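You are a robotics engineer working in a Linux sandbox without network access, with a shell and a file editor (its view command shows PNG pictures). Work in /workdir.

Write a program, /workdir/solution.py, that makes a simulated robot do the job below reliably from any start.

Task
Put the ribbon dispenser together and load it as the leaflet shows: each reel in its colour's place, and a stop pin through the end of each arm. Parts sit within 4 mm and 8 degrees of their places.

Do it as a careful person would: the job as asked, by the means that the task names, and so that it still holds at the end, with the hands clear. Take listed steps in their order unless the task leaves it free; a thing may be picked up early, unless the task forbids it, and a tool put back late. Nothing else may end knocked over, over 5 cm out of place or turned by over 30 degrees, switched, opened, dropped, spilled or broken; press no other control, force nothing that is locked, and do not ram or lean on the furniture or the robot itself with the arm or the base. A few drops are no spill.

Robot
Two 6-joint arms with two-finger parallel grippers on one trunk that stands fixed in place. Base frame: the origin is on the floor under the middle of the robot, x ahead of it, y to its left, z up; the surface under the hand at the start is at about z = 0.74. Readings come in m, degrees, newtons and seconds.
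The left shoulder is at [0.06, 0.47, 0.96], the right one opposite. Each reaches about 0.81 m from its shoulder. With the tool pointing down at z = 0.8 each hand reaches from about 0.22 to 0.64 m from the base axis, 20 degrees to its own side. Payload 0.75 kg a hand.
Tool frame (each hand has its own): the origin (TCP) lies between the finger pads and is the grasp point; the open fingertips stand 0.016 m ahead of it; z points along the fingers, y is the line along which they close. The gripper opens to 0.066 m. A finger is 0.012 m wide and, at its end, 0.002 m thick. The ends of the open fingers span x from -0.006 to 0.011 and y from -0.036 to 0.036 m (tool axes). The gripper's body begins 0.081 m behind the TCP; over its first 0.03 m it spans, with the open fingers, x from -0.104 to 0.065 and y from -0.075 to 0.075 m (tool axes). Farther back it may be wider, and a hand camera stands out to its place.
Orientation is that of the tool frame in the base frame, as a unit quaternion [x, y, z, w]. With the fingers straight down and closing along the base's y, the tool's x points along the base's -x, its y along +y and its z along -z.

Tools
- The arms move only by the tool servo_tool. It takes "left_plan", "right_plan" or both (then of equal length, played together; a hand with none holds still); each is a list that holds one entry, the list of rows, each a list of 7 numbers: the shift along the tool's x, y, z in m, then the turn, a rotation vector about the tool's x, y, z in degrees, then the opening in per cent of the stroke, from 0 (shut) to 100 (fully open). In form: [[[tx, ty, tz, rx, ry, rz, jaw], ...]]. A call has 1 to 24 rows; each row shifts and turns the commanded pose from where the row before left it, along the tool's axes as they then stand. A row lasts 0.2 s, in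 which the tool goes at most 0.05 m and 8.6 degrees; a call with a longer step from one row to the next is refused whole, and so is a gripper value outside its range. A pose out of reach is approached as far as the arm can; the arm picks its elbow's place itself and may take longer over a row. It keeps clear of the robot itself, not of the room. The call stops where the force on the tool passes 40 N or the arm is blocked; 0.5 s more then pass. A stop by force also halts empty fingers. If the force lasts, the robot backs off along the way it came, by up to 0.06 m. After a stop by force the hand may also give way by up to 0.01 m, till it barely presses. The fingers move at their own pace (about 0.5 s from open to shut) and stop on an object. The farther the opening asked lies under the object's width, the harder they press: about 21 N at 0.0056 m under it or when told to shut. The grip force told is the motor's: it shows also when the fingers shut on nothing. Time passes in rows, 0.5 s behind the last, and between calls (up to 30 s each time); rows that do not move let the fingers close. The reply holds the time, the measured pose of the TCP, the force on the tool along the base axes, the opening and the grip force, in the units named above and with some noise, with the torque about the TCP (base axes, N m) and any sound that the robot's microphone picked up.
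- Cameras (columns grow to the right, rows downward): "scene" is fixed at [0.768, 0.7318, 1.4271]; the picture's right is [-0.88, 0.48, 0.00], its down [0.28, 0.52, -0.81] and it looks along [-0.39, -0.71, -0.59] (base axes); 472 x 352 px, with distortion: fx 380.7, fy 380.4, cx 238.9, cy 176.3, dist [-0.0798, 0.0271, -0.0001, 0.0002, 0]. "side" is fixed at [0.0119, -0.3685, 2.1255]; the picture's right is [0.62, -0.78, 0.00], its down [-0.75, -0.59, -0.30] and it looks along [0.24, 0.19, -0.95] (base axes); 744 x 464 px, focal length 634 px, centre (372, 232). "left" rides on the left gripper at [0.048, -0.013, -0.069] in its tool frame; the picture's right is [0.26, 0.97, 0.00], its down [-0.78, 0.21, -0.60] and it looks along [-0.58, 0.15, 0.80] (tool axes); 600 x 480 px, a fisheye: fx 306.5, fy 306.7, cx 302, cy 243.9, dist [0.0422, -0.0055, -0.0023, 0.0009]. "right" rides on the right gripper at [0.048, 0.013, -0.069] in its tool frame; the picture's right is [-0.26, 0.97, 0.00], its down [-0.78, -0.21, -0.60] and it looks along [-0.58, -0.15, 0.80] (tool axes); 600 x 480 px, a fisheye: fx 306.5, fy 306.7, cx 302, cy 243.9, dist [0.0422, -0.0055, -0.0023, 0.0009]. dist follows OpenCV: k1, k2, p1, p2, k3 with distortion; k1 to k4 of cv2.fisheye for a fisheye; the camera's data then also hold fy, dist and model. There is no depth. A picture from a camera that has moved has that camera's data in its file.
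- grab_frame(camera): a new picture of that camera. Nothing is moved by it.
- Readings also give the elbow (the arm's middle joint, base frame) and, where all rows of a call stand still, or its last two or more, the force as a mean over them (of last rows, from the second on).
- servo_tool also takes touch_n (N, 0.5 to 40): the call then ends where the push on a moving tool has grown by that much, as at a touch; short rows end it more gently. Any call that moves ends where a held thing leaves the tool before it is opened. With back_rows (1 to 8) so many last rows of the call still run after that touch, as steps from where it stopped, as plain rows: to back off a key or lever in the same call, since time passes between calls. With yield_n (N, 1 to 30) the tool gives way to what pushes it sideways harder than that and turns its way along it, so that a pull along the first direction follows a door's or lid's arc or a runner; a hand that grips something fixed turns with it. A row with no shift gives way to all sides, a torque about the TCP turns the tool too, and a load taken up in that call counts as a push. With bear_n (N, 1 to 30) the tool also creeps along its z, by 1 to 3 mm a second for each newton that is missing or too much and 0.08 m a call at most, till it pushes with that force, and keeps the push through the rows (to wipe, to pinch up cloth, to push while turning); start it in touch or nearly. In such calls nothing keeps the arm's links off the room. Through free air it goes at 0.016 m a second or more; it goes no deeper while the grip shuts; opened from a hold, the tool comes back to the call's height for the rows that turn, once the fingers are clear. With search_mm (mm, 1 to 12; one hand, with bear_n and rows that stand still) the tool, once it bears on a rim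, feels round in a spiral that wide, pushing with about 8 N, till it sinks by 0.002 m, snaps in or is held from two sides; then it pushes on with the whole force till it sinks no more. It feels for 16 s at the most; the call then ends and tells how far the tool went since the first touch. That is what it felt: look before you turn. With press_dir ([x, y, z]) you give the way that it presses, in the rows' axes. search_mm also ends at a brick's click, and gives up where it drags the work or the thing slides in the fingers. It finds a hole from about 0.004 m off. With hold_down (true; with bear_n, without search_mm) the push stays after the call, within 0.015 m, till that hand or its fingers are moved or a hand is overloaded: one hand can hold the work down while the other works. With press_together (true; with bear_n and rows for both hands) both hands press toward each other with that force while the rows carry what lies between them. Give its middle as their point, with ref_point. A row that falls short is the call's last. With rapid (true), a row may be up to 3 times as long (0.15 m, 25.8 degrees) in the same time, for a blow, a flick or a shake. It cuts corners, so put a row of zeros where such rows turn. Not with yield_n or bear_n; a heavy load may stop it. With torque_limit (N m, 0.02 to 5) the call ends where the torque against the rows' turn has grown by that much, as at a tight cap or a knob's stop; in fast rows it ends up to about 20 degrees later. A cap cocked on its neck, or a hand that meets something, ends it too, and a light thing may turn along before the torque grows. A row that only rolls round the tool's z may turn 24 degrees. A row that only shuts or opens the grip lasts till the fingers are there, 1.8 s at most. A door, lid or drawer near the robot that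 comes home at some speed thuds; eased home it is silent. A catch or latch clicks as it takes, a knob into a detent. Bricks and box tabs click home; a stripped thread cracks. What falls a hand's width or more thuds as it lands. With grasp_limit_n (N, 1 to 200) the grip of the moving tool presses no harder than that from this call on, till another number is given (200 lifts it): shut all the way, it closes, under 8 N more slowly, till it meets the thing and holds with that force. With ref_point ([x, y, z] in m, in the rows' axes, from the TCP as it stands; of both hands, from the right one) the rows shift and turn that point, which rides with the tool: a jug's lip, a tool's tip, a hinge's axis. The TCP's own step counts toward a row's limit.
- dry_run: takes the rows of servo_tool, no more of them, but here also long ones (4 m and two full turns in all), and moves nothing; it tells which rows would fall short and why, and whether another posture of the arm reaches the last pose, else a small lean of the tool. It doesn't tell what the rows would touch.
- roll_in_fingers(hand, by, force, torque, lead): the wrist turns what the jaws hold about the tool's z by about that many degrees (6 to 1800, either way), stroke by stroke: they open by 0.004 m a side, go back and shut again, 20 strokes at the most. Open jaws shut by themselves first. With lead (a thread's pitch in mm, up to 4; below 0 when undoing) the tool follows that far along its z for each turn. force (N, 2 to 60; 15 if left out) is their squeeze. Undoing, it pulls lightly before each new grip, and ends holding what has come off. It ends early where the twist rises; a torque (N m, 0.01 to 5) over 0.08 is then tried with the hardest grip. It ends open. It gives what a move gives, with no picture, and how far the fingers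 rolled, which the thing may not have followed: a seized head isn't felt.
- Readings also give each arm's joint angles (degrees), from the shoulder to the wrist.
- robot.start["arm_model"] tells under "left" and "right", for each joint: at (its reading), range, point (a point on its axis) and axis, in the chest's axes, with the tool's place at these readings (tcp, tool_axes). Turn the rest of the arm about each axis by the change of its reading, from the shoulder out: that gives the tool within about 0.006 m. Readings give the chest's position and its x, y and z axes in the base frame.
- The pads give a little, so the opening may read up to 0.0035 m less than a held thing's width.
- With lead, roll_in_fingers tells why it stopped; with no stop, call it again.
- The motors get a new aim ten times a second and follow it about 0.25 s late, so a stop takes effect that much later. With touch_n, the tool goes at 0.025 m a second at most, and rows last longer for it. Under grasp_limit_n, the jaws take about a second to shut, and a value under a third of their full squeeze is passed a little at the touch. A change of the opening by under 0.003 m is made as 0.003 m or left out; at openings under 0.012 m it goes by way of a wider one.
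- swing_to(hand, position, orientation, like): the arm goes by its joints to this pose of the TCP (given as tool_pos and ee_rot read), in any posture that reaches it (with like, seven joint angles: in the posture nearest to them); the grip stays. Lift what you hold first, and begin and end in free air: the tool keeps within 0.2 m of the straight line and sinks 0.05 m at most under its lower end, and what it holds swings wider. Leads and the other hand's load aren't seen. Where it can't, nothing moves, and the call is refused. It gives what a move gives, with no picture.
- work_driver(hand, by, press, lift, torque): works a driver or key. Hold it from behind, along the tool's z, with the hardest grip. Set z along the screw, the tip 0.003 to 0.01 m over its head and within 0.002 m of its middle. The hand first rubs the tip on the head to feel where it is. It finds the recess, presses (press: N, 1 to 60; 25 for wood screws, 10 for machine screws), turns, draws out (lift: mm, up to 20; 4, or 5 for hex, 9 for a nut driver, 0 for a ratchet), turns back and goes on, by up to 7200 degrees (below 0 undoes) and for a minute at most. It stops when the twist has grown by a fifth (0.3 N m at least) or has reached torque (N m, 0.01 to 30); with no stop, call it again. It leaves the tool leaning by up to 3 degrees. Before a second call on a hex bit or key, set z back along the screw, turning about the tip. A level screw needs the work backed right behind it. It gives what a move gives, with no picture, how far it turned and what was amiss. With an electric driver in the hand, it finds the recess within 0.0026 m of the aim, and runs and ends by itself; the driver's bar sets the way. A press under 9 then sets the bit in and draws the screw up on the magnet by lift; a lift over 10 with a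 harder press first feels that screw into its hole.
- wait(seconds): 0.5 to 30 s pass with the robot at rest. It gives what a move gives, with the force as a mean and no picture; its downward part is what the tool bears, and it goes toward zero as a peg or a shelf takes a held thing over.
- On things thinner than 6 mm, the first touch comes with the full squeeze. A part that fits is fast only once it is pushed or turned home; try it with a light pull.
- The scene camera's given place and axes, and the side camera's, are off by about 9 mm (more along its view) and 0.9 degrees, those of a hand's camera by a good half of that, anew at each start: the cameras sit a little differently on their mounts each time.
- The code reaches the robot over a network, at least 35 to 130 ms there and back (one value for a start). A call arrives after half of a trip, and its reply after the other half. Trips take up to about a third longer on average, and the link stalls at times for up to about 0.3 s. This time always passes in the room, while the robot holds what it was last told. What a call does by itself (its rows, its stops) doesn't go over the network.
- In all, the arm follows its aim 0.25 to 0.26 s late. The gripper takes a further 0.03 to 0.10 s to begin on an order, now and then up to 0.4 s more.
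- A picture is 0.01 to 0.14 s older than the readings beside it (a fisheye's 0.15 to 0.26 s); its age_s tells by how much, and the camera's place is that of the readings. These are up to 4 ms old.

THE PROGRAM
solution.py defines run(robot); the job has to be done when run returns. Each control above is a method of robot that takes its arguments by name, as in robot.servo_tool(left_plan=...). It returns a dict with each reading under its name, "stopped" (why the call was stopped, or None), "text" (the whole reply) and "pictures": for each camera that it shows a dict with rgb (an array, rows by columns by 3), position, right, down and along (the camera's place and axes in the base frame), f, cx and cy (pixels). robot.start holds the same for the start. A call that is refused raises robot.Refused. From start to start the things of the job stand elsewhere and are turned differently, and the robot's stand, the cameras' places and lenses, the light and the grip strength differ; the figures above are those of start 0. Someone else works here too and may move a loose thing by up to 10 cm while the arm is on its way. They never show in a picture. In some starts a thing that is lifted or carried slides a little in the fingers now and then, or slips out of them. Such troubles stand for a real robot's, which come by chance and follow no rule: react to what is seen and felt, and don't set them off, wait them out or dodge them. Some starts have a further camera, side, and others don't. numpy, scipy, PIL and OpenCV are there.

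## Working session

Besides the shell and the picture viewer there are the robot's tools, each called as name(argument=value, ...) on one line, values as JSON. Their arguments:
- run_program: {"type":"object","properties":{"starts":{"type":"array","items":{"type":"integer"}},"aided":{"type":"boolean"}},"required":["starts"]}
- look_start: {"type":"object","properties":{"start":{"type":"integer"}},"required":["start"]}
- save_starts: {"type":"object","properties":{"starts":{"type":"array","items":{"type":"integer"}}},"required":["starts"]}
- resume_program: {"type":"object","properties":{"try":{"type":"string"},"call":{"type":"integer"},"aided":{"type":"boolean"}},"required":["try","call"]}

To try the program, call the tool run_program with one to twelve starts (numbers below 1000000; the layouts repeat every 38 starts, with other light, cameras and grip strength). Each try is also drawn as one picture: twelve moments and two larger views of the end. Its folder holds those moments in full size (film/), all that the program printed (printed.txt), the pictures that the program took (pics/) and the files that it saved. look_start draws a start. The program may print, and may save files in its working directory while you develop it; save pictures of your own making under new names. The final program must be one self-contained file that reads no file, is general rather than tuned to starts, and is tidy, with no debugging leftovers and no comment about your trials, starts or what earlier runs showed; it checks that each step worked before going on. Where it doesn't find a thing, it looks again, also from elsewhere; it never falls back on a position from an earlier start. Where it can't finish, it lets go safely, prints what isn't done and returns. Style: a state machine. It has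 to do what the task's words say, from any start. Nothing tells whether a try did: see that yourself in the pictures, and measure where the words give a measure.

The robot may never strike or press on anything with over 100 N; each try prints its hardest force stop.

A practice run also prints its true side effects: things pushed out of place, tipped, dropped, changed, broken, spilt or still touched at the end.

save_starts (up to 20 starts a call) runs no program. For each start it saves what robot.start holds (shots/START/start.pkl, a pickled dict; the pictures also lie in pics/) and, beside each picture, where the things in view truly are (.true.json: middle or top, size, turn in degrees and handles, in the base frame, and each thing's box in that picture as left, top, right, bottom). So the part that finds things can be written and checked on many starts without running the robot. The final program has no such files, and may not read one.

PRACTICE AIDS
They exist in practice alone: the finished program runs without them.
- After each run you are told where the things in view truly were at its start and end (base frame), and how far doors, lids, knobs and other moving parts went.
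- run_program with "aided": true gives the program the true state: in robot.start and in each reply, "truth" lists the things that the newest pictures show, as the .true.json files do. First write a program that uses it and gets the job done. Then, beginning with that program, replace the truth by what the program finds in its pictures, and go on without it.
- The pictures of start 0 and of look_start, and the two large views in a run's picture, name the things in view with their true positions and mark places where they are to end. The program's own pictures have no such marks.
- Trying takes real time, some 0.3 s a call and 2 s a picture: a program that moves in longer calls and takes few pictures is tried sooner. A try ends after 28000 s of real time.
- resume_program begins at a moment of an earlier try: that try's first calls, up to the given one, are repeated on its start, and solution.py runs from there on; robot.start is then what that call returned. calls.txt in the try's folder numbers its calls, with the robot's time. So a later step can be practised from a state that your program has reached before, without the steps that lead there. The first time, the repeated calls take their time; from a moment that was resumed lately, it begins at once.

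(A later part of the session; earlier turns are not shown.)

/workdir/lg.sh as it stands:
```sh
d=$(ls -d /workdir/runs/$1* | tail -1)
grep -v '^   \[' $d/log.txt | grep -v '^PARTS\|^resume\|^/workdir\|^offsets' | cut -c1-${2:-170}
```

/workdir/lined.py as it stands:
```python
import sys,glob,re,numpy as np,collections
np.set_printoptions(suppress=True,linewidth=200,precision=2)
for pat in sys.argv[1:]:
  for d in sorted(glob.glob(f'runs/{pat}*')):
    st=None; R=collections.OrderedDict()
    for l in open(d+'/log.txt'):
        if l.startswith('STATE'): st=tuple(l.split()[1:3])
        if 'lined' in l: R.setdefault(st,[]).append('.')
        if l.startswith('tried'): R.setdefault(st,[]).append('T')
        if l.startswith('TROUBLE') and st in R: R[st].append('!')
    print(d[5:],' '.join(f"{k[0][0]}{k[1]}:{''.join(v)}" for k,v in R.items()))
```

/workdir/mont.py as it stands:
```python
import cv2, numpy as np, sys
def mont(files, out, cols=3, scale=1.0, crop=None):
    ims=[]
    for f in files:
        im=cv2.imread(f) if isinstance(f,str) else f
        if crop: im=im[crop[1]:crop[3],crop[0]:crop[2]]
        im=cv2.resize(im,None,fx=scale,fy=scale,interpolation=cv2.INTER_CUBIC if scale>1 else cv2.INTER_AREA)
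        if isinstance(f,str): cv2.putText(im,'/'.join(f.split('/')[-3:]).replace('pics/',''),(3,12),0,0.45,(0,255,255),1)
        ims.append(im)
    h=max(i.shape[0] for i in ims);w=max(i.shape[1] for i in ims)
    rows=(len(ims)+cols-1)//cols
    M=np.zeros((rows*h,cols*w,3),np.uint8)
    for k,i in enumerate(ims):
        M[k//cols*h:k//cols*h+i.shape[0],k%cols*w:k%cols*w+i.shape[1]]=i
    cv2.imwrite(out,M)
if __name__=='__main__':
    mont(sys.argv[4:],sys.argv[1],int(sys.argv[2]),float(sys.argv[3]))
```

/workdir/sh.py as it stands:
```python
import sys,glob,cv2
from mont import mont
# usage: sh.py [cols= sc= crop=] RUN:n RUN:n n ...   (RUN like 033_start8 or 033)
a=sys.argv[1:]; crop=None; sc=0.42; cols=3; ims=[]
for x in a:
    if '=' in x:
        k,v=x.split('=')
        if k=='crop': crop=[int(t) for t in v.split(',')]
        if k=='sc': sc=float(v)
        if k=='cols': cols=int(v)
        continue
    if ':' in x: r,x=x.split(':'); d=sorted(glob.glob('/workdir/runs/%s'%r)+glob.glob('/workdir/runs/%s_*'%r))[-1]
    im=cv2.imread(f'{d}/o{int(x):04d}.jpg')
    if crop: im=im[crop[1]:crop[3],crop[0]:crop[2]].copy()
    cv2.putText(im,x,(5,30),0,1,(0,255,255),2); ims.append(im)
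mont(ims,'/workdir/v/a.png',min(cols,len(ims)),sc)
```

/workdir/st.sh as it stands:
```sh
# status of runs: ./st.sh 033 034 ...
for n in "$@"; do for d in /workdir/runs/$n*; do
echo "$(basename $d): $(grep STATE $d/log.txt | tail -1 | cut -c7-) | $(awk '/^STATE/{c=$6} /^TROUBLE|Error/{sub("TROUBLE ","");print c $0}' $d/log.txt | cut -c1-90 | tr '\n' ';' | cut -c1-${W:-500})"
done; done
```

run_program(starts=[20,11,4,6,12,13,16,17])

```text
start 20: the program ran to its end; ended at 1451 s after 944 calls; force stops 0; side effects: none; picture: runs/038_start20/film.png
truly, at the start (base frame, m): dispenser foot middle [0.628, 0.1, 0.754], turned -3.0 degrees; dispenser upright middle [0.591, 0.366, 0.81], turned -83.0 degrees; ribbon reel middle [0.471, 0.439, 0.77], turned -83.0 degrees; ribbon reel middle [0.407, -0.371, 0.77], turned -90.0 degrees; ribbon reel middle [0.377, 0.327, 0.77], turned 106.0 degrees; ribbon reel middle [0.491, -0.371, 0.77], turned -90.0 degrees; ribbon reel middle [0.408, 0.258, 0.77], turned -83.0 degrees; ribbon reel middle [0.407, -0.199, 0.77], turned -90.0 degrees; ribbon reel middle [0.388, 0.429, 0.77], turned -83.0 degrees; ribbon reel middle [0.491, 0.268, 0.77], turned -83.0 degrees; ribbon reel middle [0.407, -0.285, 0.77], turned -90.0 degrees; ribbon reel middle [0.491, -0.199, 0.77], turned -90.0 degrees; stop pin middle [0.63, -0.21, 0.761], turned -90.0 degrees; stop pin middle [0.63, -0.26, 0.761], turned -90.0 degrees; stop pin middle [0.63, -0.31, 0.761], turned -90.0 degrees; stop pin middle [0.63, -0.36, 0.761], turned -90.0 degrees
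truly, at the end (base frame, m): dispenser foot middle [0.451, -0.018, 0.754], turned 86.0 degrees; dispenser upright middle [0.451, -0.018, 0.814], turned -94.0 degrees; ribbon reel middle [0.403, 0.006, 0.81], turned 176.0 degrees; ribbon reel middle [0.404, 0.031, 0.81], turned -4.0 degrees; ribbon reel middle [0.406, 0.056, 0.81], turned -4.0 degrees; ribbon reel middle [0.4, -0.037, 0.81], turned -4.0 degrees; ribbon reel middle [0.398, -0.062, 0.81], turned 176.0 degrees; ribbon reel middle [0.396, -0.087, 0.81], turned 176.0 degrees; ribbon reel middle [0.502, 0.0, 0.855], turned 176.0 degrees; ribbon reel middle [0.504, 0.025, 0.855], turned 176.0 degrees; ribbon reel middle [0.5, -0.043, 0.855], turned -4.0 degrees; ribbon reel middle [0.498, -0.068, 0.855], turned -4.0 degrees; stop pin middle [0.497, -0.089, 0.864], turned -35.0 degrees; stop pin middle [0.506, 0.046, 0.864], turned -58.0 degrees; stop pin middle [0.395, -0.108, 0.819], turned -30.0 degrees; stop pin middle [0.407, 0.078, 0.819], turned -48.0 degrees
undone: []

start 11: the program ran to its end; ended at 507 s after 242 calls; force stops 0; side effects: none; picture: runs/038_start11/film.png
truly, at the start (base frame, m): dispenser foot middle [0.468, 0.046, 0.754], turned -8.0 degrees; dispenser upright middle [0.498, 0.348, 0.81], turned -89.0 degrees; ribbon reel middle [0.387, 0.432, 0.77], turned -89.0 degrees; ribbon reel middle [0.307, -0.371, 0.77], turned -90.0 degrees; ribbon reel middle [0.263, 0.34, 0.767], turned -51.0 degrees; ribbon reel middle [0.391, -0.371, 0.77], turned -90.0 degrees; ribbon reel middle [0.305, 0.259, 0.77], turned -89.0 degrees; ribbon reel middle [0.307, -0.199, 0.77], turned -90.0 degrees; ribbon reel middle [0.303, 0.431, 0.77], turned -89.0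 degrees; ribbon reel middle [0.389, 0.26, 0.77], turned -89.0 degrees; ribbon reel middle [0.419, -0.286, 0.77], turned 101.0 degrees; ribbon reel middle [0.391, -0.199, 0.77], turned -90.0 degrees; stop pin middle [0.53, -0.21, 0.761], turned -90.0 degrees; stop pin middle [0.53, -0.26, 0.761], turned -90.0 degrees; stop pin middle [0.53, -0.31, 0.761], turned -90.0 degrees; stop pin middle [0.53, -0.36, 0.761], turned -90.0 degrees
truly, at the end (base frame, m): dispenser foot middle [0.468, 0.046, 0.754], turned -8.0 degrees; dispenser upright middle [0.498, 0.348, 0.81], turned -89.0 degrees; ribbon reel middle [0.387, 0.432, 0.77], turned -89.0 degrees; ribbon reel middle [0.307, -0.371, 0.77], turned -90.0 degrees; ribbon reel middle [0.263, 0.34, 0.767], turned -51.0 degrees; ribbon reel middle [0.391, -0.371, 0.77], turned -90.0 degrees; ribbon reel middle [0.305, 0.259, 0.77], turned -89.0 degrees; ribbon reel middle [0.307, -0.199, 0.77], turned -90.0 degrees; ribbon reel middle [0.303, 0.431, 0.77], turned -89.0 degrees; ribbon reel middle [0.389, 0.26, 0.77], turned -89.0 degrees; ribbon reel middle [0.419, -0.286, 0.77], turned 101.0 degrees; ribbon reel middle [0.391, -0.199, 0.77], turned -90.0 degrees; stop pin middle [0.53, -0.21, 0.761], turned -90.0 degrees; stop pin middle [0.53, -0.26, 0.761], turned -90.0 degrees; stop pin middle [0.53, -0.31, 0.761], turned -90.0 degrees; stop pin middle [0.53, -0.36, 0.761], turned -90.0 degrees
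undone: ['upright', 'cream', 'teal', 'pink', 'brown', 'first pin', 'second pin', 'yellow', 'green', 'orange', 'blue', 'red', 'purple', 'third pin', 'fourth pin']

start 4: the program ran to its end; ended at 1216 s after 796 calls; force stops 0; side effects: none; picture: runs/038_start4/film.png
truly, at the start (base frame, m): dispenser foot middle [0.489, -0.058, 0.754], turned -10.0 degrees; dispenser upright middle [0.541, 0.263, 0.81], turned -87.0 degrees; ribbon reel middle [0.426, 0.344, 0.77], turned -87.0 degrees; ribbon reel middle [0.364, -0.463, 0.77], turned -91.0 degrees; ribbon reel middle [0.347, 0.253, 0.77], turned -87.0 degrees; ribbon reel middle [0.448, -0.464, 0.77], turned -91.0 degrees; ribbon reel middle [0.351, 0.167, 0.77], turned -87.0 degrees; ribbon reel middle [0.368, -0.291, 0.77], turned -91.0 degrees; ribbon reel middle [0.342, 0.339, 0.77], turned -87.0 degrees; ribbon reel middle [0.435, 0.172, 0.77], turned -87.0 degrees; ribbon reel middle [0.422, -0.377, 0.77], turned 64.0 degrees; ribbon reel middle [0.452, -0.292, 0.77], turned -91.0 degrees; stop pin middle [0.591, -0.307, 0.761], turned -91.0 degrees; stop pin middle [0.59, -0.357, 0.761], turned -91.0 degrees; stop pin middle [0.589, -0.407, 0.761], turned -91.0 degrees; stop pin middle [0.587, -0.456, 0.761], turned -91.0 degrees
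truly, at the end (base frame, m): dispenser foot middle [0.406, -0.014, 0.754], turned -92.0 degrees; dispenser upright middle [0.406, -0.014, 0.814], turned -92.0 degrees; ribbon reel middle [0.357, 0.009, 0.81], turned 178.0 degrees; ribbon reel middle [0.358, 0.034, 0.81], turned -2.0 degrees; ribbon reel middle [0.359, 0.06, 0.81], turned 178.0 degrees; ribbon reel middle [0.356, -0.034, 0.81], turned -2.0 degrees; ribbon reel middle [0.355, -0.059, 0.81], turned 178.0 degrees; ribbon reel middle [0.354, -0.084, 0.81], turned -2.0 degrees; ribbon reel middle [0.457, 0.006, 0.855], turned 178.0 degrees; ribbon reel middle [0.458, 0.031, 0.855], turned 178.0 degrees; ribbon reel middle [0.456, -0.037, 0.855], turned 178.0 degrees; ribbon reel middle [0.455, -0.062, 0.855], turned 178.0 degrees; stop pin middle [0.458, 0.052, 0.864], turned -54.0 degrees; stop pin middle [0.359, 0.081, 0.819], turned -44.0 degrees; stop pin middle [0.454, -0.083, 0.864], turned -33.0 degrees; stop pin middle [0.353, -0.106, 0.819], turned -32.0 degrees
undone: []

start 6: the program ran to its end; ended at 511 s after 247 calls; force stops 0; side effects: none; picture: runs/038_start6/film.png
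truly, at the start (base frame, m): dispenser foot middle [0.557, -0.001, 0.754], turned -171.0 degrees; dispenser upright middle [0.507, 0.279, 0.81], turned -90.0 degrees; ribbon reel middle [0.397, 0.365, 0.77], turned -90.0 degrees; ribbon reel middle [0.324, -0.471, 0.77], turned -88.0 degrees; ribbon reel middle [0.313, 0.278, 0.77], turned -90.0 degrees; ribbon reel middle [0.408, -0.469, 0.77], turned -88.0 degrees; ribbon reel middle [0.313, 0.192, 0.77], turned -90.0 degrees; ribbon reel middle [0.319, -0.299, 0.77], turned -88.0 degrees; ribbon reel middle [0.313, 0.364, 0.77], turned -90.0 degrees; ribbon reel middle [0.397, 0.193, 0.77], turned -90.0 degrees; ribbon reel middle [0.377, -0.391, 0.77], turned -23.0 degrees; ribbon reel middle [0.403, -0.297, 0.77], turned -88.0 degrees; stop pin middle [0.542, -0.303, 0.761], turned -88.0 degrees; stop pin middle [0.544, -0.353, 0.761], turned -88.0 degrees; stop pin middle [0.545, -0.403, 0.761], turned -88.0 degrees; stop pin middle [0.547, -0.453, 0.761], turned -88.0 degrees
truly, at the end (base frame, m): dispenser foot middle [0.557, -0.001, 0.754], turned -171.0 degrees; dispenser upright middle [0.507, 0.279, 0.81], turned -90.0 degrees; ribbon reel middle [0.397, 0.365, 0.77], turned -90.0 degrees; ribbon reel middle [0.324, -0.471, 0.77], turned -88.0 degrees; ribbon reel middle [0.313, 0.278, 0.77], turned -90.0 degrees; ribbon reel middle [0.408, -0.469, 0.77], turned -88.0 degrees; ribbon reel middle [0.313, 0.192, 0.77], turned -90.0 degrees; ribbon reel middle [0.319, -0.299, 0.77], turned -88.0 degrees; ribbon reel middle [0.313, 0.364, 0.77], turned -90.0 degrees; ribbon reel middle [0.397, 0.193, 0.77], turned -90.0 degrees; ribbon reel middle [0.377, -0.391, 0.77], turned -23.0 degrees;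 ribbon reel middle [0.403, -0.297, 0.77], turned -88.0 degrees; stop pin middle [0.542, -0.303, 0.761], turned -88.0 degrees; stop pin middle [0.544, -0.353, 0.761], turned -88.0 degrees; stop pin middle [0.545, -0.403, 0.761], turned -88.0 degrees; stop pin middle [0.547, -0.453, 0.761], turned -88.0 degrees
undone: ['upright', 'cream', 'teal', 'pink', 'brown', 'first pin', 'second pin', 'yellow', 'green', 'orange', 'blue', 'red', 'purple', 'third pin', 'fourth pin']

start 12: the program ran to its end; ended at 292 s after 156 calls; force stops 0; side effects: none; picture: runs/038_start12/film.png
truly, at the start (base frame, m): dispenser foot middle [0.508, -0.1, 0.754], turned -59.0 degrees; dispenser upright middle [0.542, 0.247, 0.81], turned -89.0 degrees; ribbon reel middle [0.43, 0.331, 0.77], turned -89.0 degrees; ribbon reel middle [0.348, -0.462, 0.77], turned -92.0 degrees; ribbon reel middle [0.322, 0.256, 0.77], turned 105.0 degrees; ribbon reel middle [0.432, -0.466, 0.771], turned -92.0 degrees; ribbon reel middle [0.35, 0.157, 0.77], turned -89.0 degrees; ribbon reel middle [0.356, -0.291, 0.77], turned -92.0 degrees; ribbon reel middle [0.346, 0.329, 0.77], turned -89.0 degrees; ribbon reel middle [0.434, 0.159, 0.77], turned -89.0 degrees; ribbon reel middle [0.38, -0.378, 0.77], turned 109.0 degrees; ribbon reel middle [0.44, -0.294, 0.77], turned -92.0 degrees; stop pin middle [0.578, -0.311, 0.761], turned -92.0 degrees; stop pin middle [0.576, -0.361, 0.761], turned -92.0 degrees; stop pin middle [0.574, -0.411, 0.761], turned -92.0 degrees; stop pin middle [0.572, -0.461, 0.761], turned -92.0 degrees
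truly, at the end (base frame, m): dispenser foot middle [0.396, -0.015, 0.754], turned -86.0 degrees; dispenser upright middle [0.542, 0.247, 0.81], turned -89.0 degrees; ribbon reel middle [0.43, 0.331, 0.77], turned -89.0 degrees; ribbon reel middle [0.348, -0.462, 0.77], turned -92.0 degrees; ribbon reel middle [0.322, 0.256, 0.77], turned 105.0 degrees; ribbon reel middle [0.432, -0.466, 0.771], turned -92.0 degrees; ribbon reel middle [0.35, 0.157, 0.77], turned -89.0 degrees; ribbon reel middle [0.356, -0.291, 0.77], turned -92.0 degrees; ribbon reel middle [0.346, 0.329, 0.77], turned -89.0 degrees; ribbon reel middle [0.434, 0.159, 0.77], turned -89.0 degrees; ribbon reel middle [0.38, -0.378, 0.77], turned 109.0 degrees; ribbon reel middle [0.44, -0.294, 0.77], turned -92.0 degrees; stop pin middle [0.578, -0.311, 0.761], turned -92.0 degrees; stop pin middle [0.576, -0.361, 0.761], turned -92.0 degrees; stop pin middle [0.574, -0.411, 0.761], turned -92.0 degrees; stop pin middle [0.572, -0.461, 0.761], turned -92.0 degrees
undone: ['upright', 'cream', 'teal', 'pink', 'brown', 'first pin', 'second pin', 'yellow', 'green', 'orange', 'blue', 'red', 'purple', 'third pin', 'fourth pin']

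start 13: the program ran to its end; ended at 1209 s after 771 calls; force stops 0; side effects: none; picture: runs/038_start13/film.png
truly, at the start (base frame, m): dispenser foot middle [0.471, 0.067, 0.754], turned -69.0 degrees; dispenser upright middle [0.496, 0.372, 0.81], turned -91.0 degrees; ribbon reel middle [0.387, 0.46, 0.77], turned -91.0 degrees; ribbon reel middle [0.323, -0.396, 0.77], turned -82.0 degrees; ribbon reel middle [0.302, 0.375, 0.77], turned -91.0 degrees; ribbon reel middle [0.406, -0.385, 0.771], turned -82.0 degrees; ribbon reel middle [0.3, 0.289, 0.77], turned -91.0 degrees; ribbon reel middle [0.299, -0.226, 0.77], turned -82.0 degrees; ribbon reel middle [0.303, 0.461, 0.77], turned -91.0 degrees; ribbon reel middle [0.384, 0.288, 0.77], turned -91.0 degrees; ribbon reel middle [0.46, -0.302, 0.77], turned -94.0 degrees; ribbon reel middle [0.383, -0.215, 0.77], turned -82.0 degrees; stop pin middle [0.522, -0.206, 0.761], turned -82.0 degrees; stop pin middle [0.529, -0.256, 0.761], turned -82.0 degrees; stop pin middle [0.535, -0.305, 0.761], turned -82.0 degrees; stop pin middle [0.542, -0.355, 0.761], turned -82.0 degrees
truly, at the end (base frame, m): dispenser foot middle [0.352, 0.008, 0.754], turned -89.0 degrees; dispenser upright middle [0.352, 0.008, 0.814], turned -89.0 degrees; ribbon reel middle [0.301, 0.029, 0.81], turned -179.0 degrees; ribbon reel middle [0.301, 0.054, 0.81], turned 1.0 degrees; ribbon reel middle [0.301, 0.079, 0.81], turned -179.0 degrees; ribbon reel middle [0.302, -0.015, 0.81], turned 1.0 degrees; ribbon reel middle [0.302, -0.04, 0.81], turned 1.0 degrees; ribbon reel middle [0.303, -0.065, 0.81], turned 1.0 degrees; ribbon reel middle [0.401, 0.03, 0.855], turned -179.0 degrees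; ribbon reel middle [0.401, 0.055, 0.855], turned -179.0 degrees; ribbon reel middle [0.402, -0.013, 0.855], turned 1.0 degrees; ribbon reel middle [0.402, -0.039, 0.855], turned 1.0 degrees; stop pin middle [0.3, 0.1, 0.819], turned -49.0 degrees; stop pin middle [0.303, -0.086, 0.819], turned -43.0 degrees; stop pin middle [0.4, 0.076, 0.864], turned -41.0 degrees; reel board middle [0.42, 0.373, 0.749], turned -91.0 degrees
undone: []

start 16: the program ran to its end; ended at 1327 s after 876 calls; force stops 0; side effects: none; picture: runs/038_start16/film.png
truly, at the start (base frame, m): dispenser foot middle [0.484, 0.075, 0.754], turned -180.0 degrees; dispenser upright middle [0.589, 0.272, 0.806], turned -11.0 degrees; ribbon reel middle [0.404, 0.432, 0.77], turned -97.0 degrees; ribbon reel middle [0.312, -0.358, 0.77], turned -92.0 degrees; ribbon reel middle [0.31, 0.358, 0.77], turned -97.0 degrees; ribbon reel middle [0.396, -0.361, 0.771], turned -92.0 degrees; ribbon reel middle [0.299, 0.272, 0.77], turned -97.0 degrees; ribbon reel middle [0.317, -0.186, 0.77], turned -92.0 degrees; ribbon reel middle [0.321, 0.443, 0.77], turned -97.0 degrees; ribbon reel middle [0.383, 0.262, 0.77], turned -97.0 degrees; ribbon reel middle [0.362, -0.276, 0.77], turned 0.0 degrees; ribbon reel middle [0.401, -0.189, 0.77], turned -92.0 degrees; stop pin middle [0.54, -0.205, 0.761], turned -92.0 degrees; stop pin middle [0.538, -0.255, 0.761], turned -92.0 degrees; stop pin middle [0.537, -0.305, 0.761], turned -92.0 degrees; stop pin middle [0.535, -0.355, 0.761], turned -92.0 degrees
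truly, at the end (base frame, m): dispenser foot middle [0.352, -0.001, 0.754], turned -95.0 degrees; dispenser upright middle [0.352, -0.001, 0.814], turned -95.0 degrees; ribbon reel middle [0.304, 0.025, 0.81], turned 175.0 degrees; ribbon reel middle [0.306, 0.05, 0.81], turned -5.0 degrees; ribbon reel middle [0.309, 0.074, 0.81], turned 175.0 degrees; ribbon reel middle [0.3, -0.018, 0.81], turned -5.0 degrees; ribbon reel middle [0.298, -0.043, 0.81], turned 175.0 degrees; ribbon reel middle [0.296, -0.068, 0.81], turned -5.0 degrees; ribbon reel middle [0.404, 0.016, 0.855], turned 175.0 degrees; ribbon reel middle [0.406, 0.041, 0.855], turned 175.0 degrees; ribbon reel middle [0.4, -0.027, 0.855], turned -5.0 degrees; ribbon reel middle [0.398, -0.052, 0.855], turned -5.0 degrees; stop pin middle [0.293, -0.09, 0.819], turned -9.0 degrees; stop pin middle [0.311, 0.096, 0.819], turned 4.0 degrees; stop pin middle [0.408, 0.061, 0.864], turned 12.0 degrees; reel board middle [0.427, 0.343, 0.749], turned -97.0 degrees
undone: []

start 17: the program ran to its end; ended at 1286 s after 783 calls; force stops 0; side effects: none; picture: runs/038_start17/film.png
truly, at the start (base frame, m): dispenser foot middle [0.459, 0.014, 0.754], turned -166.0 degrees; dispenser upright middle [0.594, 0.261, 0.806], turned 172.0 degrees; ribbon reel middle [0.382, 0.424, 0.77], turned -89.0 degrees; ribbon reel middle [0.296, -0.362, 0.77], turned -90.0 degrees; ribbon reel middle [0.3, 0.336, 0.77], turned -89.0 degrees; ribbon reel middle [0.38, -0.362, 0.771], turned -90.0 degrees; ribbon reel middle [0.302, 0.25, 0.77], turned -89.0 degrees; ribbon reel middle [0.296, -0.19, 0.77], turned -90.0 degrees; ribbon reel middle [0.298, 0.422, 0.77], turned -89.0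 degrees; ribbon reel middle [0.386, 0.252, 0.77], turned -89.0 degrees; ribbon reel middle [0.319, -0.274, 0.77], turned 50.0 degrees; ribbon reel middle [0.38, -0.19, 0.77], turned -90.0 degrees; stop pin middle [0.519, -0.202, 0.761], turned -90.0 degrees; stop pin middle [0.519, -0.252, 0.761], turned -90.0 degrees; stop pin middle [0.519, -0.302, 0.761], turned -90.0 degrees; stop pin middle [0.519, -0.352, 0.761], turned -90.0 degrees
truly, at the end (base frame, m): dispenser foot middle [0.346, 0.005, 0.754], turned -93.0 degrees; dispenser upright middle [0.346, 0.005, 0.814], turned -93.0 degrees; ribbon reel middle [0.297, 0.029, 0.81], turned 177.0 degrees; ribbon reel middle [0.299, 0.054, 0.81], turned -3.0 degrees; ribbon reel middle [0.3, 0.079, 0.81], turned 177.0 degrees; ribbon reel middle [0.295, -0.014, 0.81], turned -3.0 degrees; ribbon reel middle [0.293, -0.039, 0.81], turned -3.0 degrees; ribbon reel middle [0.292, -0.064, 0.81], turned -3.0 degrees; ribbon reel middle [0.397, 0.023, 0.855], turned 177.0 degrees; ribbon reel middle [0.398, 0.048, 0.855], turned 177.0 degrees; ribbon reel middle [0.395, -0.02, 0.855], turned 177.0 degrees; ribbon reel middle [0.393, -0.045, 0.855], turned -3.0 degrees; stop pin middle [0.301, 0.1, 0.819], turned -3.0 degrees; stop pin middle [0.291, -0.086, 0.819], turned 6.0 degrees; stop pin middle [0.4, 0.069, 0.864], turned 16.0 degrees; stop pin middle [0.392, -0.066, 0.864], turned -53.0 degrees
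undone: []
```

```bash
cd /workdir; W=420 ./st.sh 038; python3 lined.py 038_start20 038_start4 038_start13 038_start16 038_start17; for s in 11 6 12; do echo "== $s"; grep PARTS runs/038_start$s/log.txt | sed 's/\[[^]]*\]//g' ; done; ./lg.sh 038_start12 150 | awk '/STATE take_upright/{p=1} p' | head -14
```

```text
038_start11: None 0 at call 242, t=507.1, cpu=76 | 37,search 0 the red is nowhere to be seen;139,search 0 the red is nowhere to be seen;
038_start12: None 0 at call 156, t=292.2, cpu=43 | 53,take_upright 0 the upright does not show where it should be;68,take_upright 0 the upright does not show where it should be;78,take_upright 0 the upright does not show where it should be;88,take_upright 0 the upright does not show where it should be;99,take_upright 0 the upright does not show where it should be;112,take_upright 0 the upright does not show where it should be;122,take_upright 0 the upright does not s
038_start13: None 13 at call 771, t=1208.9, cpu=101 | 
038_start16: None 13 at call 876, t=1327.4, cpu=106 | 
038_start17: None 13 at call 783, t=1285.9, cpu=101 | 47,take_upright 0 the upright does not show where it should be;61,seat_upright 0 the upright does not show where it should be;68,seat_upright 0 the upright does not show where it should be;73,seat_upright 0 there is no room for the left hand;74,seat_upright 0 there is no room for the left hand;166,take_reel 1 the teal does not show where it should be;
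038_start20: None 13 at call 944, t=1451.0, cpu=118 | 33,place_foot 0 the foot does not show where it should be;
038_start4: None 13 at call 796, t=1216.5, cpu=96 | 182,take_reel 2 the pink does not show where it should be;
038_start6: None 0 at call 247, t=511.1, cpu=70 | 33,search 0 the left board is nowhere to be seen;136,search 0 the left board is nowhere to be seen;
038_start20 t0:..T t1:..T t2:....T t3:....T...T f4:.........T f5:.......T t6:...T t7:...T t8:..T t9:..T t10:..T t11:...T f12:........T....T...T........T......T f13:..T
038_start4 t0:..T t1:...T t2:..T t3:..T f4:....T f5:...T t6:.T t7:....T t8:....T t9:...T t10:..T t11:.T..T f12:....T......T.T f13:..T...T
038_start13 t0:...T t1:...T t2:.T t3:..T f4:......T f5:.......T t6:..T t7:..T t8:..T t9:....T t10:....T t11:.T..T f12:.....T...T f13:...T
038_start16 t0:..T.T.T.T t1:.T t2:..T t3:...T f4:...........T..T f5:......T t6:....T t7:..T t8:...T t9:...T t10:..T t11:.T...T f12:......T.........T f13:..T....T
038_start17 t0:...T t1:....T t2:...T t3:...T f4:...T f5:.T t6:..T t7:...T t8:....T t9:..T t10:.....T t11:...T f12:......T f13:...T
== 11
PARTS blue ; cream ; yellow ; pink ; left board ; foot ; purple ; upright ; orange ; teal ; green ; right board ; first pin ; brown ; second pin ; third pin ; fourth pin ;
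== 6
PARTS red ; cream ; blue ; yellow ; pink ; foot ; brown ; upright ; purple ; teal ; orange ; right board ; first pin ; second pin ; third pin ; fourth pin ; green ;
== 12
PARTS red ; cream ; yellow ; left board ; pink ; blue ; upright ; purple ; teal ; brown ; orange ; right board ; first pin ; second pin ; green ; foot ; third pin ; fourth pin ;
STATE take_upright 0 at call 53, t=104.4, cpu=20
  view 51 r foot:0.98/25/6 right board:0.93/8/2 purple:0.94/32/3 brown:0.98/32/1 teal:0.96/17/1
  view 58 l upright:0.55/36/22 upright:0.58/36/19 upright:0.58/36/13 upright:0.58/36/12 left board:0.32/6/0
TROUBLE take_upright 0 the upright does not show where it should be
  view 61 l upright:0.42/21/19 upright:0.39/21/2 upright:0.39/21/1 upright:0.36/21/0 left board:0.72/5/25
STATE search 0 at call 63, t=128.1, cpu=22
STATE place_foot 0 at call 67, t=136.0, cpu=23
STATE take_upright 0 at call 68, t=137.1, cpu=23
  view 66 l upright:0.79/41/9 upright:0.76/40/3 left board:0.29/7/1 foot:0.89/15/8 upright:0.80/41/1 pink:0.94/16/5
TROUBLE take_upright 0 the upright does not show where it should be
  view 71 l upright:0.53/32/9 upright:0.54/32/9 upright:0.53/32/8 upright:0.53/32/8 left board:0.84/6/9
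STATE search 0 at call 73, t=146.0, cpu=25
STATE place_foot 0 at call 77, t=154.0, cpu=26
STATE take_upright 0 at call 78, t=155.1, cpu=26
```

```bash
cd /workdir; for s in 11 6 12; do ./lg.sh 038_start$s 190 | grep -m5 "view" ; grep PARTS runs/038_start$s/log.txt | tr ';' '\n' | grep "upright\|board"; done; python3 sh.py cols=3 sc=0.45 038_start11:5 8 43 038_start6:5 8 11 038_start12:8 58 66 2>&1 | tail -1; ls runs/038_start11/o* | head -14 | xargs -n1 basename | tr '\n' ' '; ls runs/038_start6/o* | head -10 | xargs -n1 basename | tr '\n' ' ';  ls runs/038_start12/o* | head -10 | xargs -n1 basename | tr '\n' ' '
```

```text
  view 7 l left tool:0.94/24/2 blue:1.00/26/0 cream:0.96/31/3 yellow:0.94/28/1 pink:0.98/29/0 left board:0.88/12/4
  view 10 l left tool:1.00/24/1 left board:0.81/11/1 pink:0.96/27/1 yellow:0.94/28/2 blue:0.81/8/1 cream:0.86/31/1 foot:1.00/25/2
  view 13 l left tool:1.00/24/4 left board:0.89/8/8 foot:1.00/12/1 pink:0.78/9/0
  view 16 l left tool:0.95/24/1 foot:0.95/13/5 left board:0.83/10/0 pink:0.97/31/1 blue:0.90/31/0 yellow:0.91/30/0 cream:0.90/32/0 purple:0.90/31/0 upright:0.87/26/3
  view 21 r right tool:0.99/24/6 purple:0.91/30/2 orange:0.90/29/1 teal:0.96/32/0 green:0.84/28/0 right board:0.92/10/2 first pin:0.65/15/0
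 left board [419. 348. 758.]
 upright [496. 349. 764.]
 right board [ 426. -285.  759.]
  view 7 l left tool:1.00/24/4 red:1.00/26/1 cream:0.99/25/2 blue:1.00/25/1 yellow:0.99/31/0
  view 10 l left tool:1.00/24/1 yellow:0.95/31/4 red:1.00/21/1 cream:0.96/28/1 pink:1.00/29/0 foot:1.00/22/2
  view 13 l left tool:0.96/24/1 foot:1.00/12/2 pink:0.99/31/3 blue:0.98/6/0
  view 16 l left tool:1.00/24/2 foot:1.00/3/4 blue:0.98/30/2 pink:1.00/28/1 red:0.93/31/0 cream:0.94/32/1 yellow:1.00/32/2 brown:1.00/28/2 foot:1.00/3/3 upright:0.90/19/8
  view 21 r right tool:0.93/24/7 purple:1.00/26/1 teal:0.93/28/3 brown:0.99/31/5 orange:0.93/31/1 right board:0.98/11/6 first pin:0.68/16/0 second pin:0.68/15/0 third pin:0.71/15/0 fourth pi
 upright [507. 275. 763.]
 right board [ 436. -386.  758.]
  view 7 l left tool:1.00/24/5 red:0.99/27/2 cream:0.80/30/3 yellow:0.89/29/1 left board:0.81/10/3
  view 10 l left tool:1.00/24/1 left board:0.64/9/30 yellow:1.00/23/12 cream:0.66/29/24 red:0.65/12/16 pink:0.96/28/1
  view 13 l left tool:0.98/24/1 left board:0.25/10/1 yellow:0.66/4/1 pink:0.36/29/3 pink:0.98/29/21 blue:0.90/24/0
  view 16 l left tool:1.00/24/2 left board:0.47/9/2 blue:0.87/26/14 pink:1.00/26/6 red:0.82/31/10 cream:0.76/30/8 yellow:0.90/27/0 upright:0.87/15/3
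  view 21 r right tool:0.94/24/6 purple:0.99/26/0 teal:1.00/28/1 brown:0.95/31/2 orange:0.95/30/1 right board:0.95/12/19 first pin:0.64/16/0 second pin:0.65/16/0
 left board [456. 247. 760.]
 upright [542. 250. 764.]
 right board [ 472. -380.  758.]

o0007.jpg o0010.jpg o0013.jpg o0016.jpg o0021.jpg o0024.jpg o0027.jpg o0030.jpg o0036.jpg o0041.jpg o0044.jpg o0047.jpg o0050.jpg o0053.jpg o0007.jpg o0010.jpg o0013.jpg o0016.jpg o0021.jpg o0024.jpg o0027.jpg o0030.jpg o0036.jpg o0039.jpg o0007.jpg o0010.jpg o0013.jpg o0016.jpg o0021.jpg o0024.jpg o0027.jpg o0030.jpg o0036.jpg o0039.jpg 
```

```bash
cd /workdir; python3 sh.py cols=3 sc=0.5 038_start11:7 16 038_start6:7 038_start12:7 10 58
```

```text
(no output)
```

View /workdir/v/a.png

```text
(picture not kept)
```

```bash
cd /workdir; cat src/c_vision.py; sed -n 1,75p src/b_shapes.py
```

```text
# ---------------------------------------------------------------- pictures

class View:
    """A picture from a hand's fisheye camera, with that arm's joint angles and opening."""

    def __init__(self, picture, hand, joints, width):
        self.hand, self.joints, self.width = hand, joints, width
        self.rgb = picture['rgb']
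        self.lab = cv2.cvtColor(self.rgb.astype(np.float32) / 255, cv2.COLOR_RGB2Lab)
        self.centre = np.float32([picture['cx'], picture['cy']])
        self.focal, self.lens = np.float32([picture['f'], picture['fy']]), np.float32([*picture['dist'][::-1], 1])
        self.size = np.array(self.rgb.shape[1::-1])
        self.ridges = {}

    def project(self, points):
        """Pixels of points given in the camera's frame."""
        off = np.hypot(points[..., 0], points[..., 1]) + 1e-12
        angle = np.minimum(np.arctan2(off, points[..., 2]), 1.6)
        return self.centre + self.focal * points[..., :2] * (angle * np.polyval(self.lens, angle ** 2) / off)[..., None]

    def inside(self, pixels):
        return (((pixels > 6) & (pixels < self.size - 7)).all(-1)
                & (norm((pixels - self.centre) / self.focal, axis=-1) < 1.08))

    def sample(self, image, pixels):
        """Values of an image at a two-dimensional array of pixels."""
        pixels = pixels.astype(np.float32)
        return cv2.remap(image, pixels[..., 0], pixels[..., 1], cv2.INTER_LINEAR, borderMode=cv2.BORDER_REPLICATE)

    def cells(self, points, tangents):
        """Where in the ridge maps some edge samples fall: direction, row and column."""
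        pixels = self.project(points)
        ahead = self.project(points + 5e-4 * tangents) - pixels
        direction = np.round(np.arctan2(ahead[..., 0], -ahead[..., 1]) / (np.pi / 8)).astype(int) % 8
        u, v = np.clip(pixels + 0.5, 0, self.size - 1).astype(int).transpose(2, 0, 1)
        return direction, v, u

    def channels(self, shape):
        """The image in which a shape's edges are sought: the dark fingers need no colour."""
        if isinstance(shape, Fingers):
            return np.dstack([self.rgb.max(2).clip(50, 130).astype(np.float32)] * 3) / 3
        return self.lab * np.float32([1, 1.5, 1.5])

    def ridge_maps(self, shape, blur):
        """For eight directions of an edge's normal: how surely such an edge runs within about blur pixels."""
        key = isinstance(shape, Fingers)
        if (key, 0) not in self.ridges:
            image = cv2.GaussianBlur(self.channels(shape), (0, 0), 1.0)
            gx, gy = (cv2.Sobel(image, -1, *order) / 8 for order in ((1, 0), (0, 1)))
            xx, xy, yy = (gx * gx).sum(2), (gx * gy).sum(2), (gy * gy).sum(2)
            direction, strength = np.arctan2(2 * xy, xx - yy), (xx + yy) / (xx + yy + 4.0)
            self.ridges[key, 0] = [strength * np.maximum(np.cos(direction - k * np.pi / 4), 0) ** 2 for k in range(8)]
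        if (key, blur) not in self.ridges:
            disc = cv2.getStructuringElement(cv2.MORPH_ELLIPSE, (2 * blur - 1,) * 2)
            self.ridges[key, blur] = np.array([cv2.GaussianBlur(cv2.dilate(m, disc), (0, 0), 0.6 * blur)
                                               for m in self.ridges[key, 0]])
        return self.ridges[key, blur]


def behind(points, T, planes, shrink):
    """Which points a convex solid at the pose T hides from an eye at the origin."""
    normals = planes[:, :3] @ T[:3, :3].T
    start = planes[:, 3] - normals @ T[:3, 3] + shrink
    end = points @ normals.T + start
    cut = start / (start - end + 1e-15)
    enter = np.where((start > 0) & (end <= 0), cut, 0).max(1)
    leave = np.where((start <= 0) & (end > 0), cut, 1).min(1)
    return (enter < leave) & ~((start > 0) & (end > 0)).any(1)


class Screens:
    """What may hide things from a camera: convex solids and balls, in the camera's frame."""

    def __init__(self, solids, balls):
        self.solids, self.balls = solids, balls

    def hide(self, points):
        hidden = np.zeros(len(points), bool)
        for T, planes, shrink in self.solids:
            hidden |= behind(points, T, planes, shrink)
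        if len(self.balls):
            depth = self.balls[:, :3] @ unit(points).T
            miss = (self.balls[:, :3] ** 2).sum(1)[:, None] - depth ** 2
            hidden |= ((miss < self.balls[:, 3:] ** 2) & (depth > 0) & (depth < norm(points, axis=1))).any(0)
        return hidden


class Outline:
    """The samples of a shape's edges that a view should show if the shape is at T in the camera's frame."""

    def __init__(self, view, shape, T, screens):
        self.view, self.shape = view, shape
        eye = inverse(T)[:3, 3]
        groups = shape.edges(eye)
        samples = np.vstack(groups)
        group = np.repeat(np.arange(len(groups)), [len(g) for g in groups])
        pitch = np.array([norm(g[1, :3] - g[0, :3]) for g in groups])[group]
        sight = unit(eye - samples[:, :3])
        facing = np.c_[(sight * samples[:, 6:9]).sum(1), (sight * samples[:, 9:12]).sum(1)]
        crease = (facing.min(1) > 0) & ((samples[:, 6:9] * samples[:, 9:12]).sum(1) < 0.9)
        self.points, self.tangents = samples[:, :3], samples[:, 3:6]
        points = apply(T, self.points)
        keep = (facing.max(1) > 0.1) & view.inside(view.project(points))
        if not isinstance(shape, Fingers):
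            own = Screens([(T, planes, 0.0008) for planes in shape.solids], [])
            keep[keep] = ~own.hide(points[keep])
            keep[keep] = ~screens.hide(points[keep])
        self.points, self.tangents, self.weights = self.points[keep], self.tangents[keep], samples[keep, 12]
        self.crease, group = crease[keep], group[keep]
        pixels, normals = self.pixels(T)
        apart = pixels[None] - pixels[:, None]
        across = np.abs((apart * normals[:, None]).sum(2))
        along = np.abs((apart * (normals[:, ::-1] * [1, -1])[:, None]).sum(2))
        pitch = pitch[keep] * view.focal[0] / norm(points[keep], axis=1)
        beside = (np.abs(normals @ normals.T) > 0.9) & (along < 0.6 * pitch + 1) & (group[:, None] != group)
        beside &= self.crease[:, None] | ~self.crease
        self.clear = ~(beside & (across < 3.5)).any(1)

    def pixels(self, T):
        """The samples' pixels and the edges' normals in the picture."""
        pixels = self.view.project(apply(T, self.points))
        ahead = self.view.project(apply(T, self.points + 1e-4 * self.tangents))
        return pixels, unit(ahead - pixels)[:, ::-1] * [1, -1]

    def slopes(self, T, normals):
        """How far each sample moves across its edge, in pixels, for a unit twist of the shape."""
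        here = self.view.project(apply(T, self.points))
        return np.array([((self.view.project(apply(T @ nudge(1e-5 * d), self.points)) - here) * normals).sum(1)
                         for d in np.eye(6)]).T / 1e-5

    def scores(self, T, twists, blur):
        """How well the picture's edges agree with the outline for each of many twists of the shape."""
        turns = Rotation.from_rotvec(twists[:, 3:]).as_matrix()
        points = apply(T, np.einsum('kij,nj->kni', turns, self.points) + twists[:, None, :3])
        cells = self.view.cells(points, np.einsum('kij,nj->kni', T[:3, :3] @ turns, self.tangents))
        weights = self.weights * np.where(self.crease, 0.4, 1.0)
        return self.view.ridge_maps(self.shape, blur)[cells] @ weights / weights.sum()

    def measure(self, image, T, reach):
        """The nearest strong edge across each sample: its offset and its steepness."""
        pixels, normals = self.pixels(T)
        steps = np.arange(-reach - 3, reach + 3.01, 0.5)
        across = pixels[:, None] + steps[:, None] * normals[:, None]
        along = (normals[:, ::-1] * [1, -1])[:, None]
        profile = sum(self.view.sample(image, across + k * along) for k in (-1.5, -0.5, 0.5, 1.5)) / 4
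        steep = norm(ndimage.gaussian_filter1d(profile, 1.8, axis=1, order=1), axis=2) * 2
        peak = (steep[:, 1:-1] >= steep[:, :-2]) & (steep[:, 1:-1] > steep[:, 2:]) & (np.abs(steps[1:-1]) <= reach)
        best = (steep[:, 1:-1] * peak * np.exp(-0.6 * (steps[1:-1] / reach) ** 2)).argmax(1)
        rows = np.arange(len(pixels))
        a, b, c = (steep[rows, best + k] for k in range(3))
        offsets = steps[best + 1] + np.clip(0.25 * (a - c) / (a - 2 * b + c - 1e-9), -0.25, 0.25)
        return normals, offsets, b * peak[rows, best]


def search(outline, T, covariance, blur, random):
    """The twist within a covariance at which an outline agrees best with the picture, from coarse to fine."""
    values, vectors = np.linalg.eigh(covariance)
    root = vectors * np.sqrt(values.clip(0))
    tries = random.standard_normal((2500, 6)) * 1.3
    tries[0] = 0
    for step, scale in ((0.4, blur), (0.2, (blur + 1) // 2), (0.1, (blur + 3) // 4), (0.04, 1), (0.0, 1)):
        merit = outline.scores(T, tries @ root.T, scale) - 0.004 * (tries ** 2).sum(1)
        best = tries[np.argsort(-merit)[:30]]
        tries = np.vstack([best, np.repeat(best, 25, 0) + step * random.standard_normal((750, 6))])
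    return root @ best[0]


class Fit:
    """A shape fitted to a view, from a guess T of its pose in the camera's frame and that guess's covariance."""

    def __init__(self, view, shape, T, covariance, screens, random, doubt=None, start=None):
        self.twist, self.prior, self.covariance = np.zeros(6), covariance, covariance
        self.support = self.evidence = self.surprise = 0.0
        if start is not None:
            self.twist = start
        else:
            outline = Outline(view, shape, T, screens)
            if len(outline.points) < 8:
                return
            doubt = covariance if doubt is None else doubt
            slopes = outline.slopes(T, outline.pixels(T)[1])
            blur = np.percentile(np.sqrt(((slopes @ doubt) * slopes).sum(1)), 80)
            if blur > 1.8:
                self.twist = search(outline, T, doubt, int(np.clip(blur / 2.5, 1, 8)), random)
        image, prior = view.channels(shape), np.linalg.inv(covariance)
        for reach, anew in ((4.0, self.twist.any()), (3.0, False), (2.0, True), (2.0, False)):
            now = T @ nudge(self.twist)
            if anew:
                outline = Outline(view, shape, now, screens)
                if outline.clear.sum() < 8:
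                    return
            normals, offsets, steepness = outline.measure(image, now, reach)
            slopes = outline.slopes(now, normals)
            weights = outline.weights * outline.clear * np.clip((steepness - 0.7) / 3, 0, 1) / 0.3 ** 2
            step = np.zeros(6)
            for scale in (reach / 2, reach / 3, reach / 4):
                trust = weights / (1 + ((offsets - slopes @ step) / scale) ** 2) ** 2
                information = prior + slopes.T @ (slopes * trust[:, None])
                step = np.linalg.solve(information, slopes.T @ (trust * offsets) - prior @ self.twist)
            self.twist = twist_of(nudge(self.twist) @ nudge(step))
        self.pose, self.covariance = T @ nudge(self.twist), np.linalg.inv(information)
        self.outline, self.met = outline, (np.abs(offsets - slopes @ step) < 0.9) & (steepness > 1.2)
        counted = outline.weights * outline.clear * np.where(outline.crease, 0.3, 1.0)
        self.evidence = counted.sum()
        self.support = counted @ self.met / self.evidence
        self.surprise = self.twist @ prior @ self.twist


# ---------------------------------------------------------------- the parts' shapes

TABLE, BOARD_TOP, FOOT_TOP = 0.740, 0.758, 0.768
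REEL_RADIUS, HUB_RADIUS, BORE_RADIUS, REEL_WIDTH = 0.027, 0.0165, 0.00545, 0.025
PIN_RADIUS, PIN_HEAD, SHAFT_RADIUS, PIN_SHAFT = 0.006, 0.018, 0.002, 0.014
PLATE_HALF, TENON_DEPTH, ROD_RADIUS = 0.009, 0.020, 0.005
PLATE_OUTLINE = np.array([[72, 0], [72, 100], [66, 108.5], [56, 111.5], [36, 109], [-66, 60.5], [-72, 52],
                          [-72, 0]]) * MM
# Each of the upright's two rods: its y and z, and how far its holes and its ends lie from the plate's middle.
RODS = {'upper': (0.050, 0.088, 0.068, 0.078), 'lower': (-0.050, 0.043, 0.0935, 0.1035)}


def edge(points, tangents, face, other_face):
    """Samples of an edge: point, tangent, the normals of the two faces that meet there, and a weight."""
    n = len(points)
    columns = [np.broadcast_to(np.asarray(c, float), (n, 3)) for c in (points, tangents, face, other_face)]
    return np.c_[np.hstack(columns), np.full(n, min(1.0, 4.0 / n))]


def straight(a, b, n, face, other_face):
    return edge(np.linspace(a, b, n), unit(np.subtract(b, a)), face, other_face)


def spokes(axis, n):
    u = unit(np.cross(axis, [0.3, 0.5, 0.81]))
    angles = np.linspace(0, 2 * np.pi, n, endpoint=False)[:, None]
    return np.cos(angles) * u + np.sin(angles) * np.cross(axis, u)


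def ring(centre, axis, radius, n, rim=False):
    """A circle on the face whose normal is axis: a mark on that face, or the rim of a cylinder."""
    out = spokes(axis, n)
    samples = edge(centre + radius * out, np.cross(axis, out), axis, out if rim else axis)
    samples[:, 12] *= 2
    return samples


def flanks(a, b, radius, n, eye):
    """The two lines that bound a cylinder as it is seen from eye."""
    axis = unit(b - a)
    toward = eye - a - axis * (axis @ (eye - a))
    near = min(radius / (norm(toward) + 1e-9), 1.0)
    if near > 0.9:
        return []
    normals = [near * unit(toward) + s * np.sqrt(1 - near ** 2) * np.cross(axis, unit(toward)) for s in (1, -1)]
    return [straight(a + radius * m, b + radius * m, n, unit(eye - a), -unit(eye - a)) for m in normals]


def solid(points):
    """The planes (outward normal, offset) of the convex hull of some points."""
    return np.unique(ConvexHull(points).equations.round(6) + 0.0, axis=0)


def box(low, high):
    return np.array(list(itertools.product(*zip(low, high))))


def cylinder(a, b, radius):
    rim = radius * spokes(unit(np.subtract(b, a)), 16)
    return np.vstack([a + rim, b + rim])


class Shape:
    """A part's convex pieces, and the edges that it shows to an eye given in the part's own frame."""
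    round = False

    def __init__(self, *pieces):
        self.corners = np.vstack(pieces)
        self.solids = [solid(piece) for piece in pieces]
        self.radius = norm(self.corners, axis=1).max()
        self.balls = np.c_[self.corners, np.zeros(len(self.corners))]

    def edges(self, eye):
```

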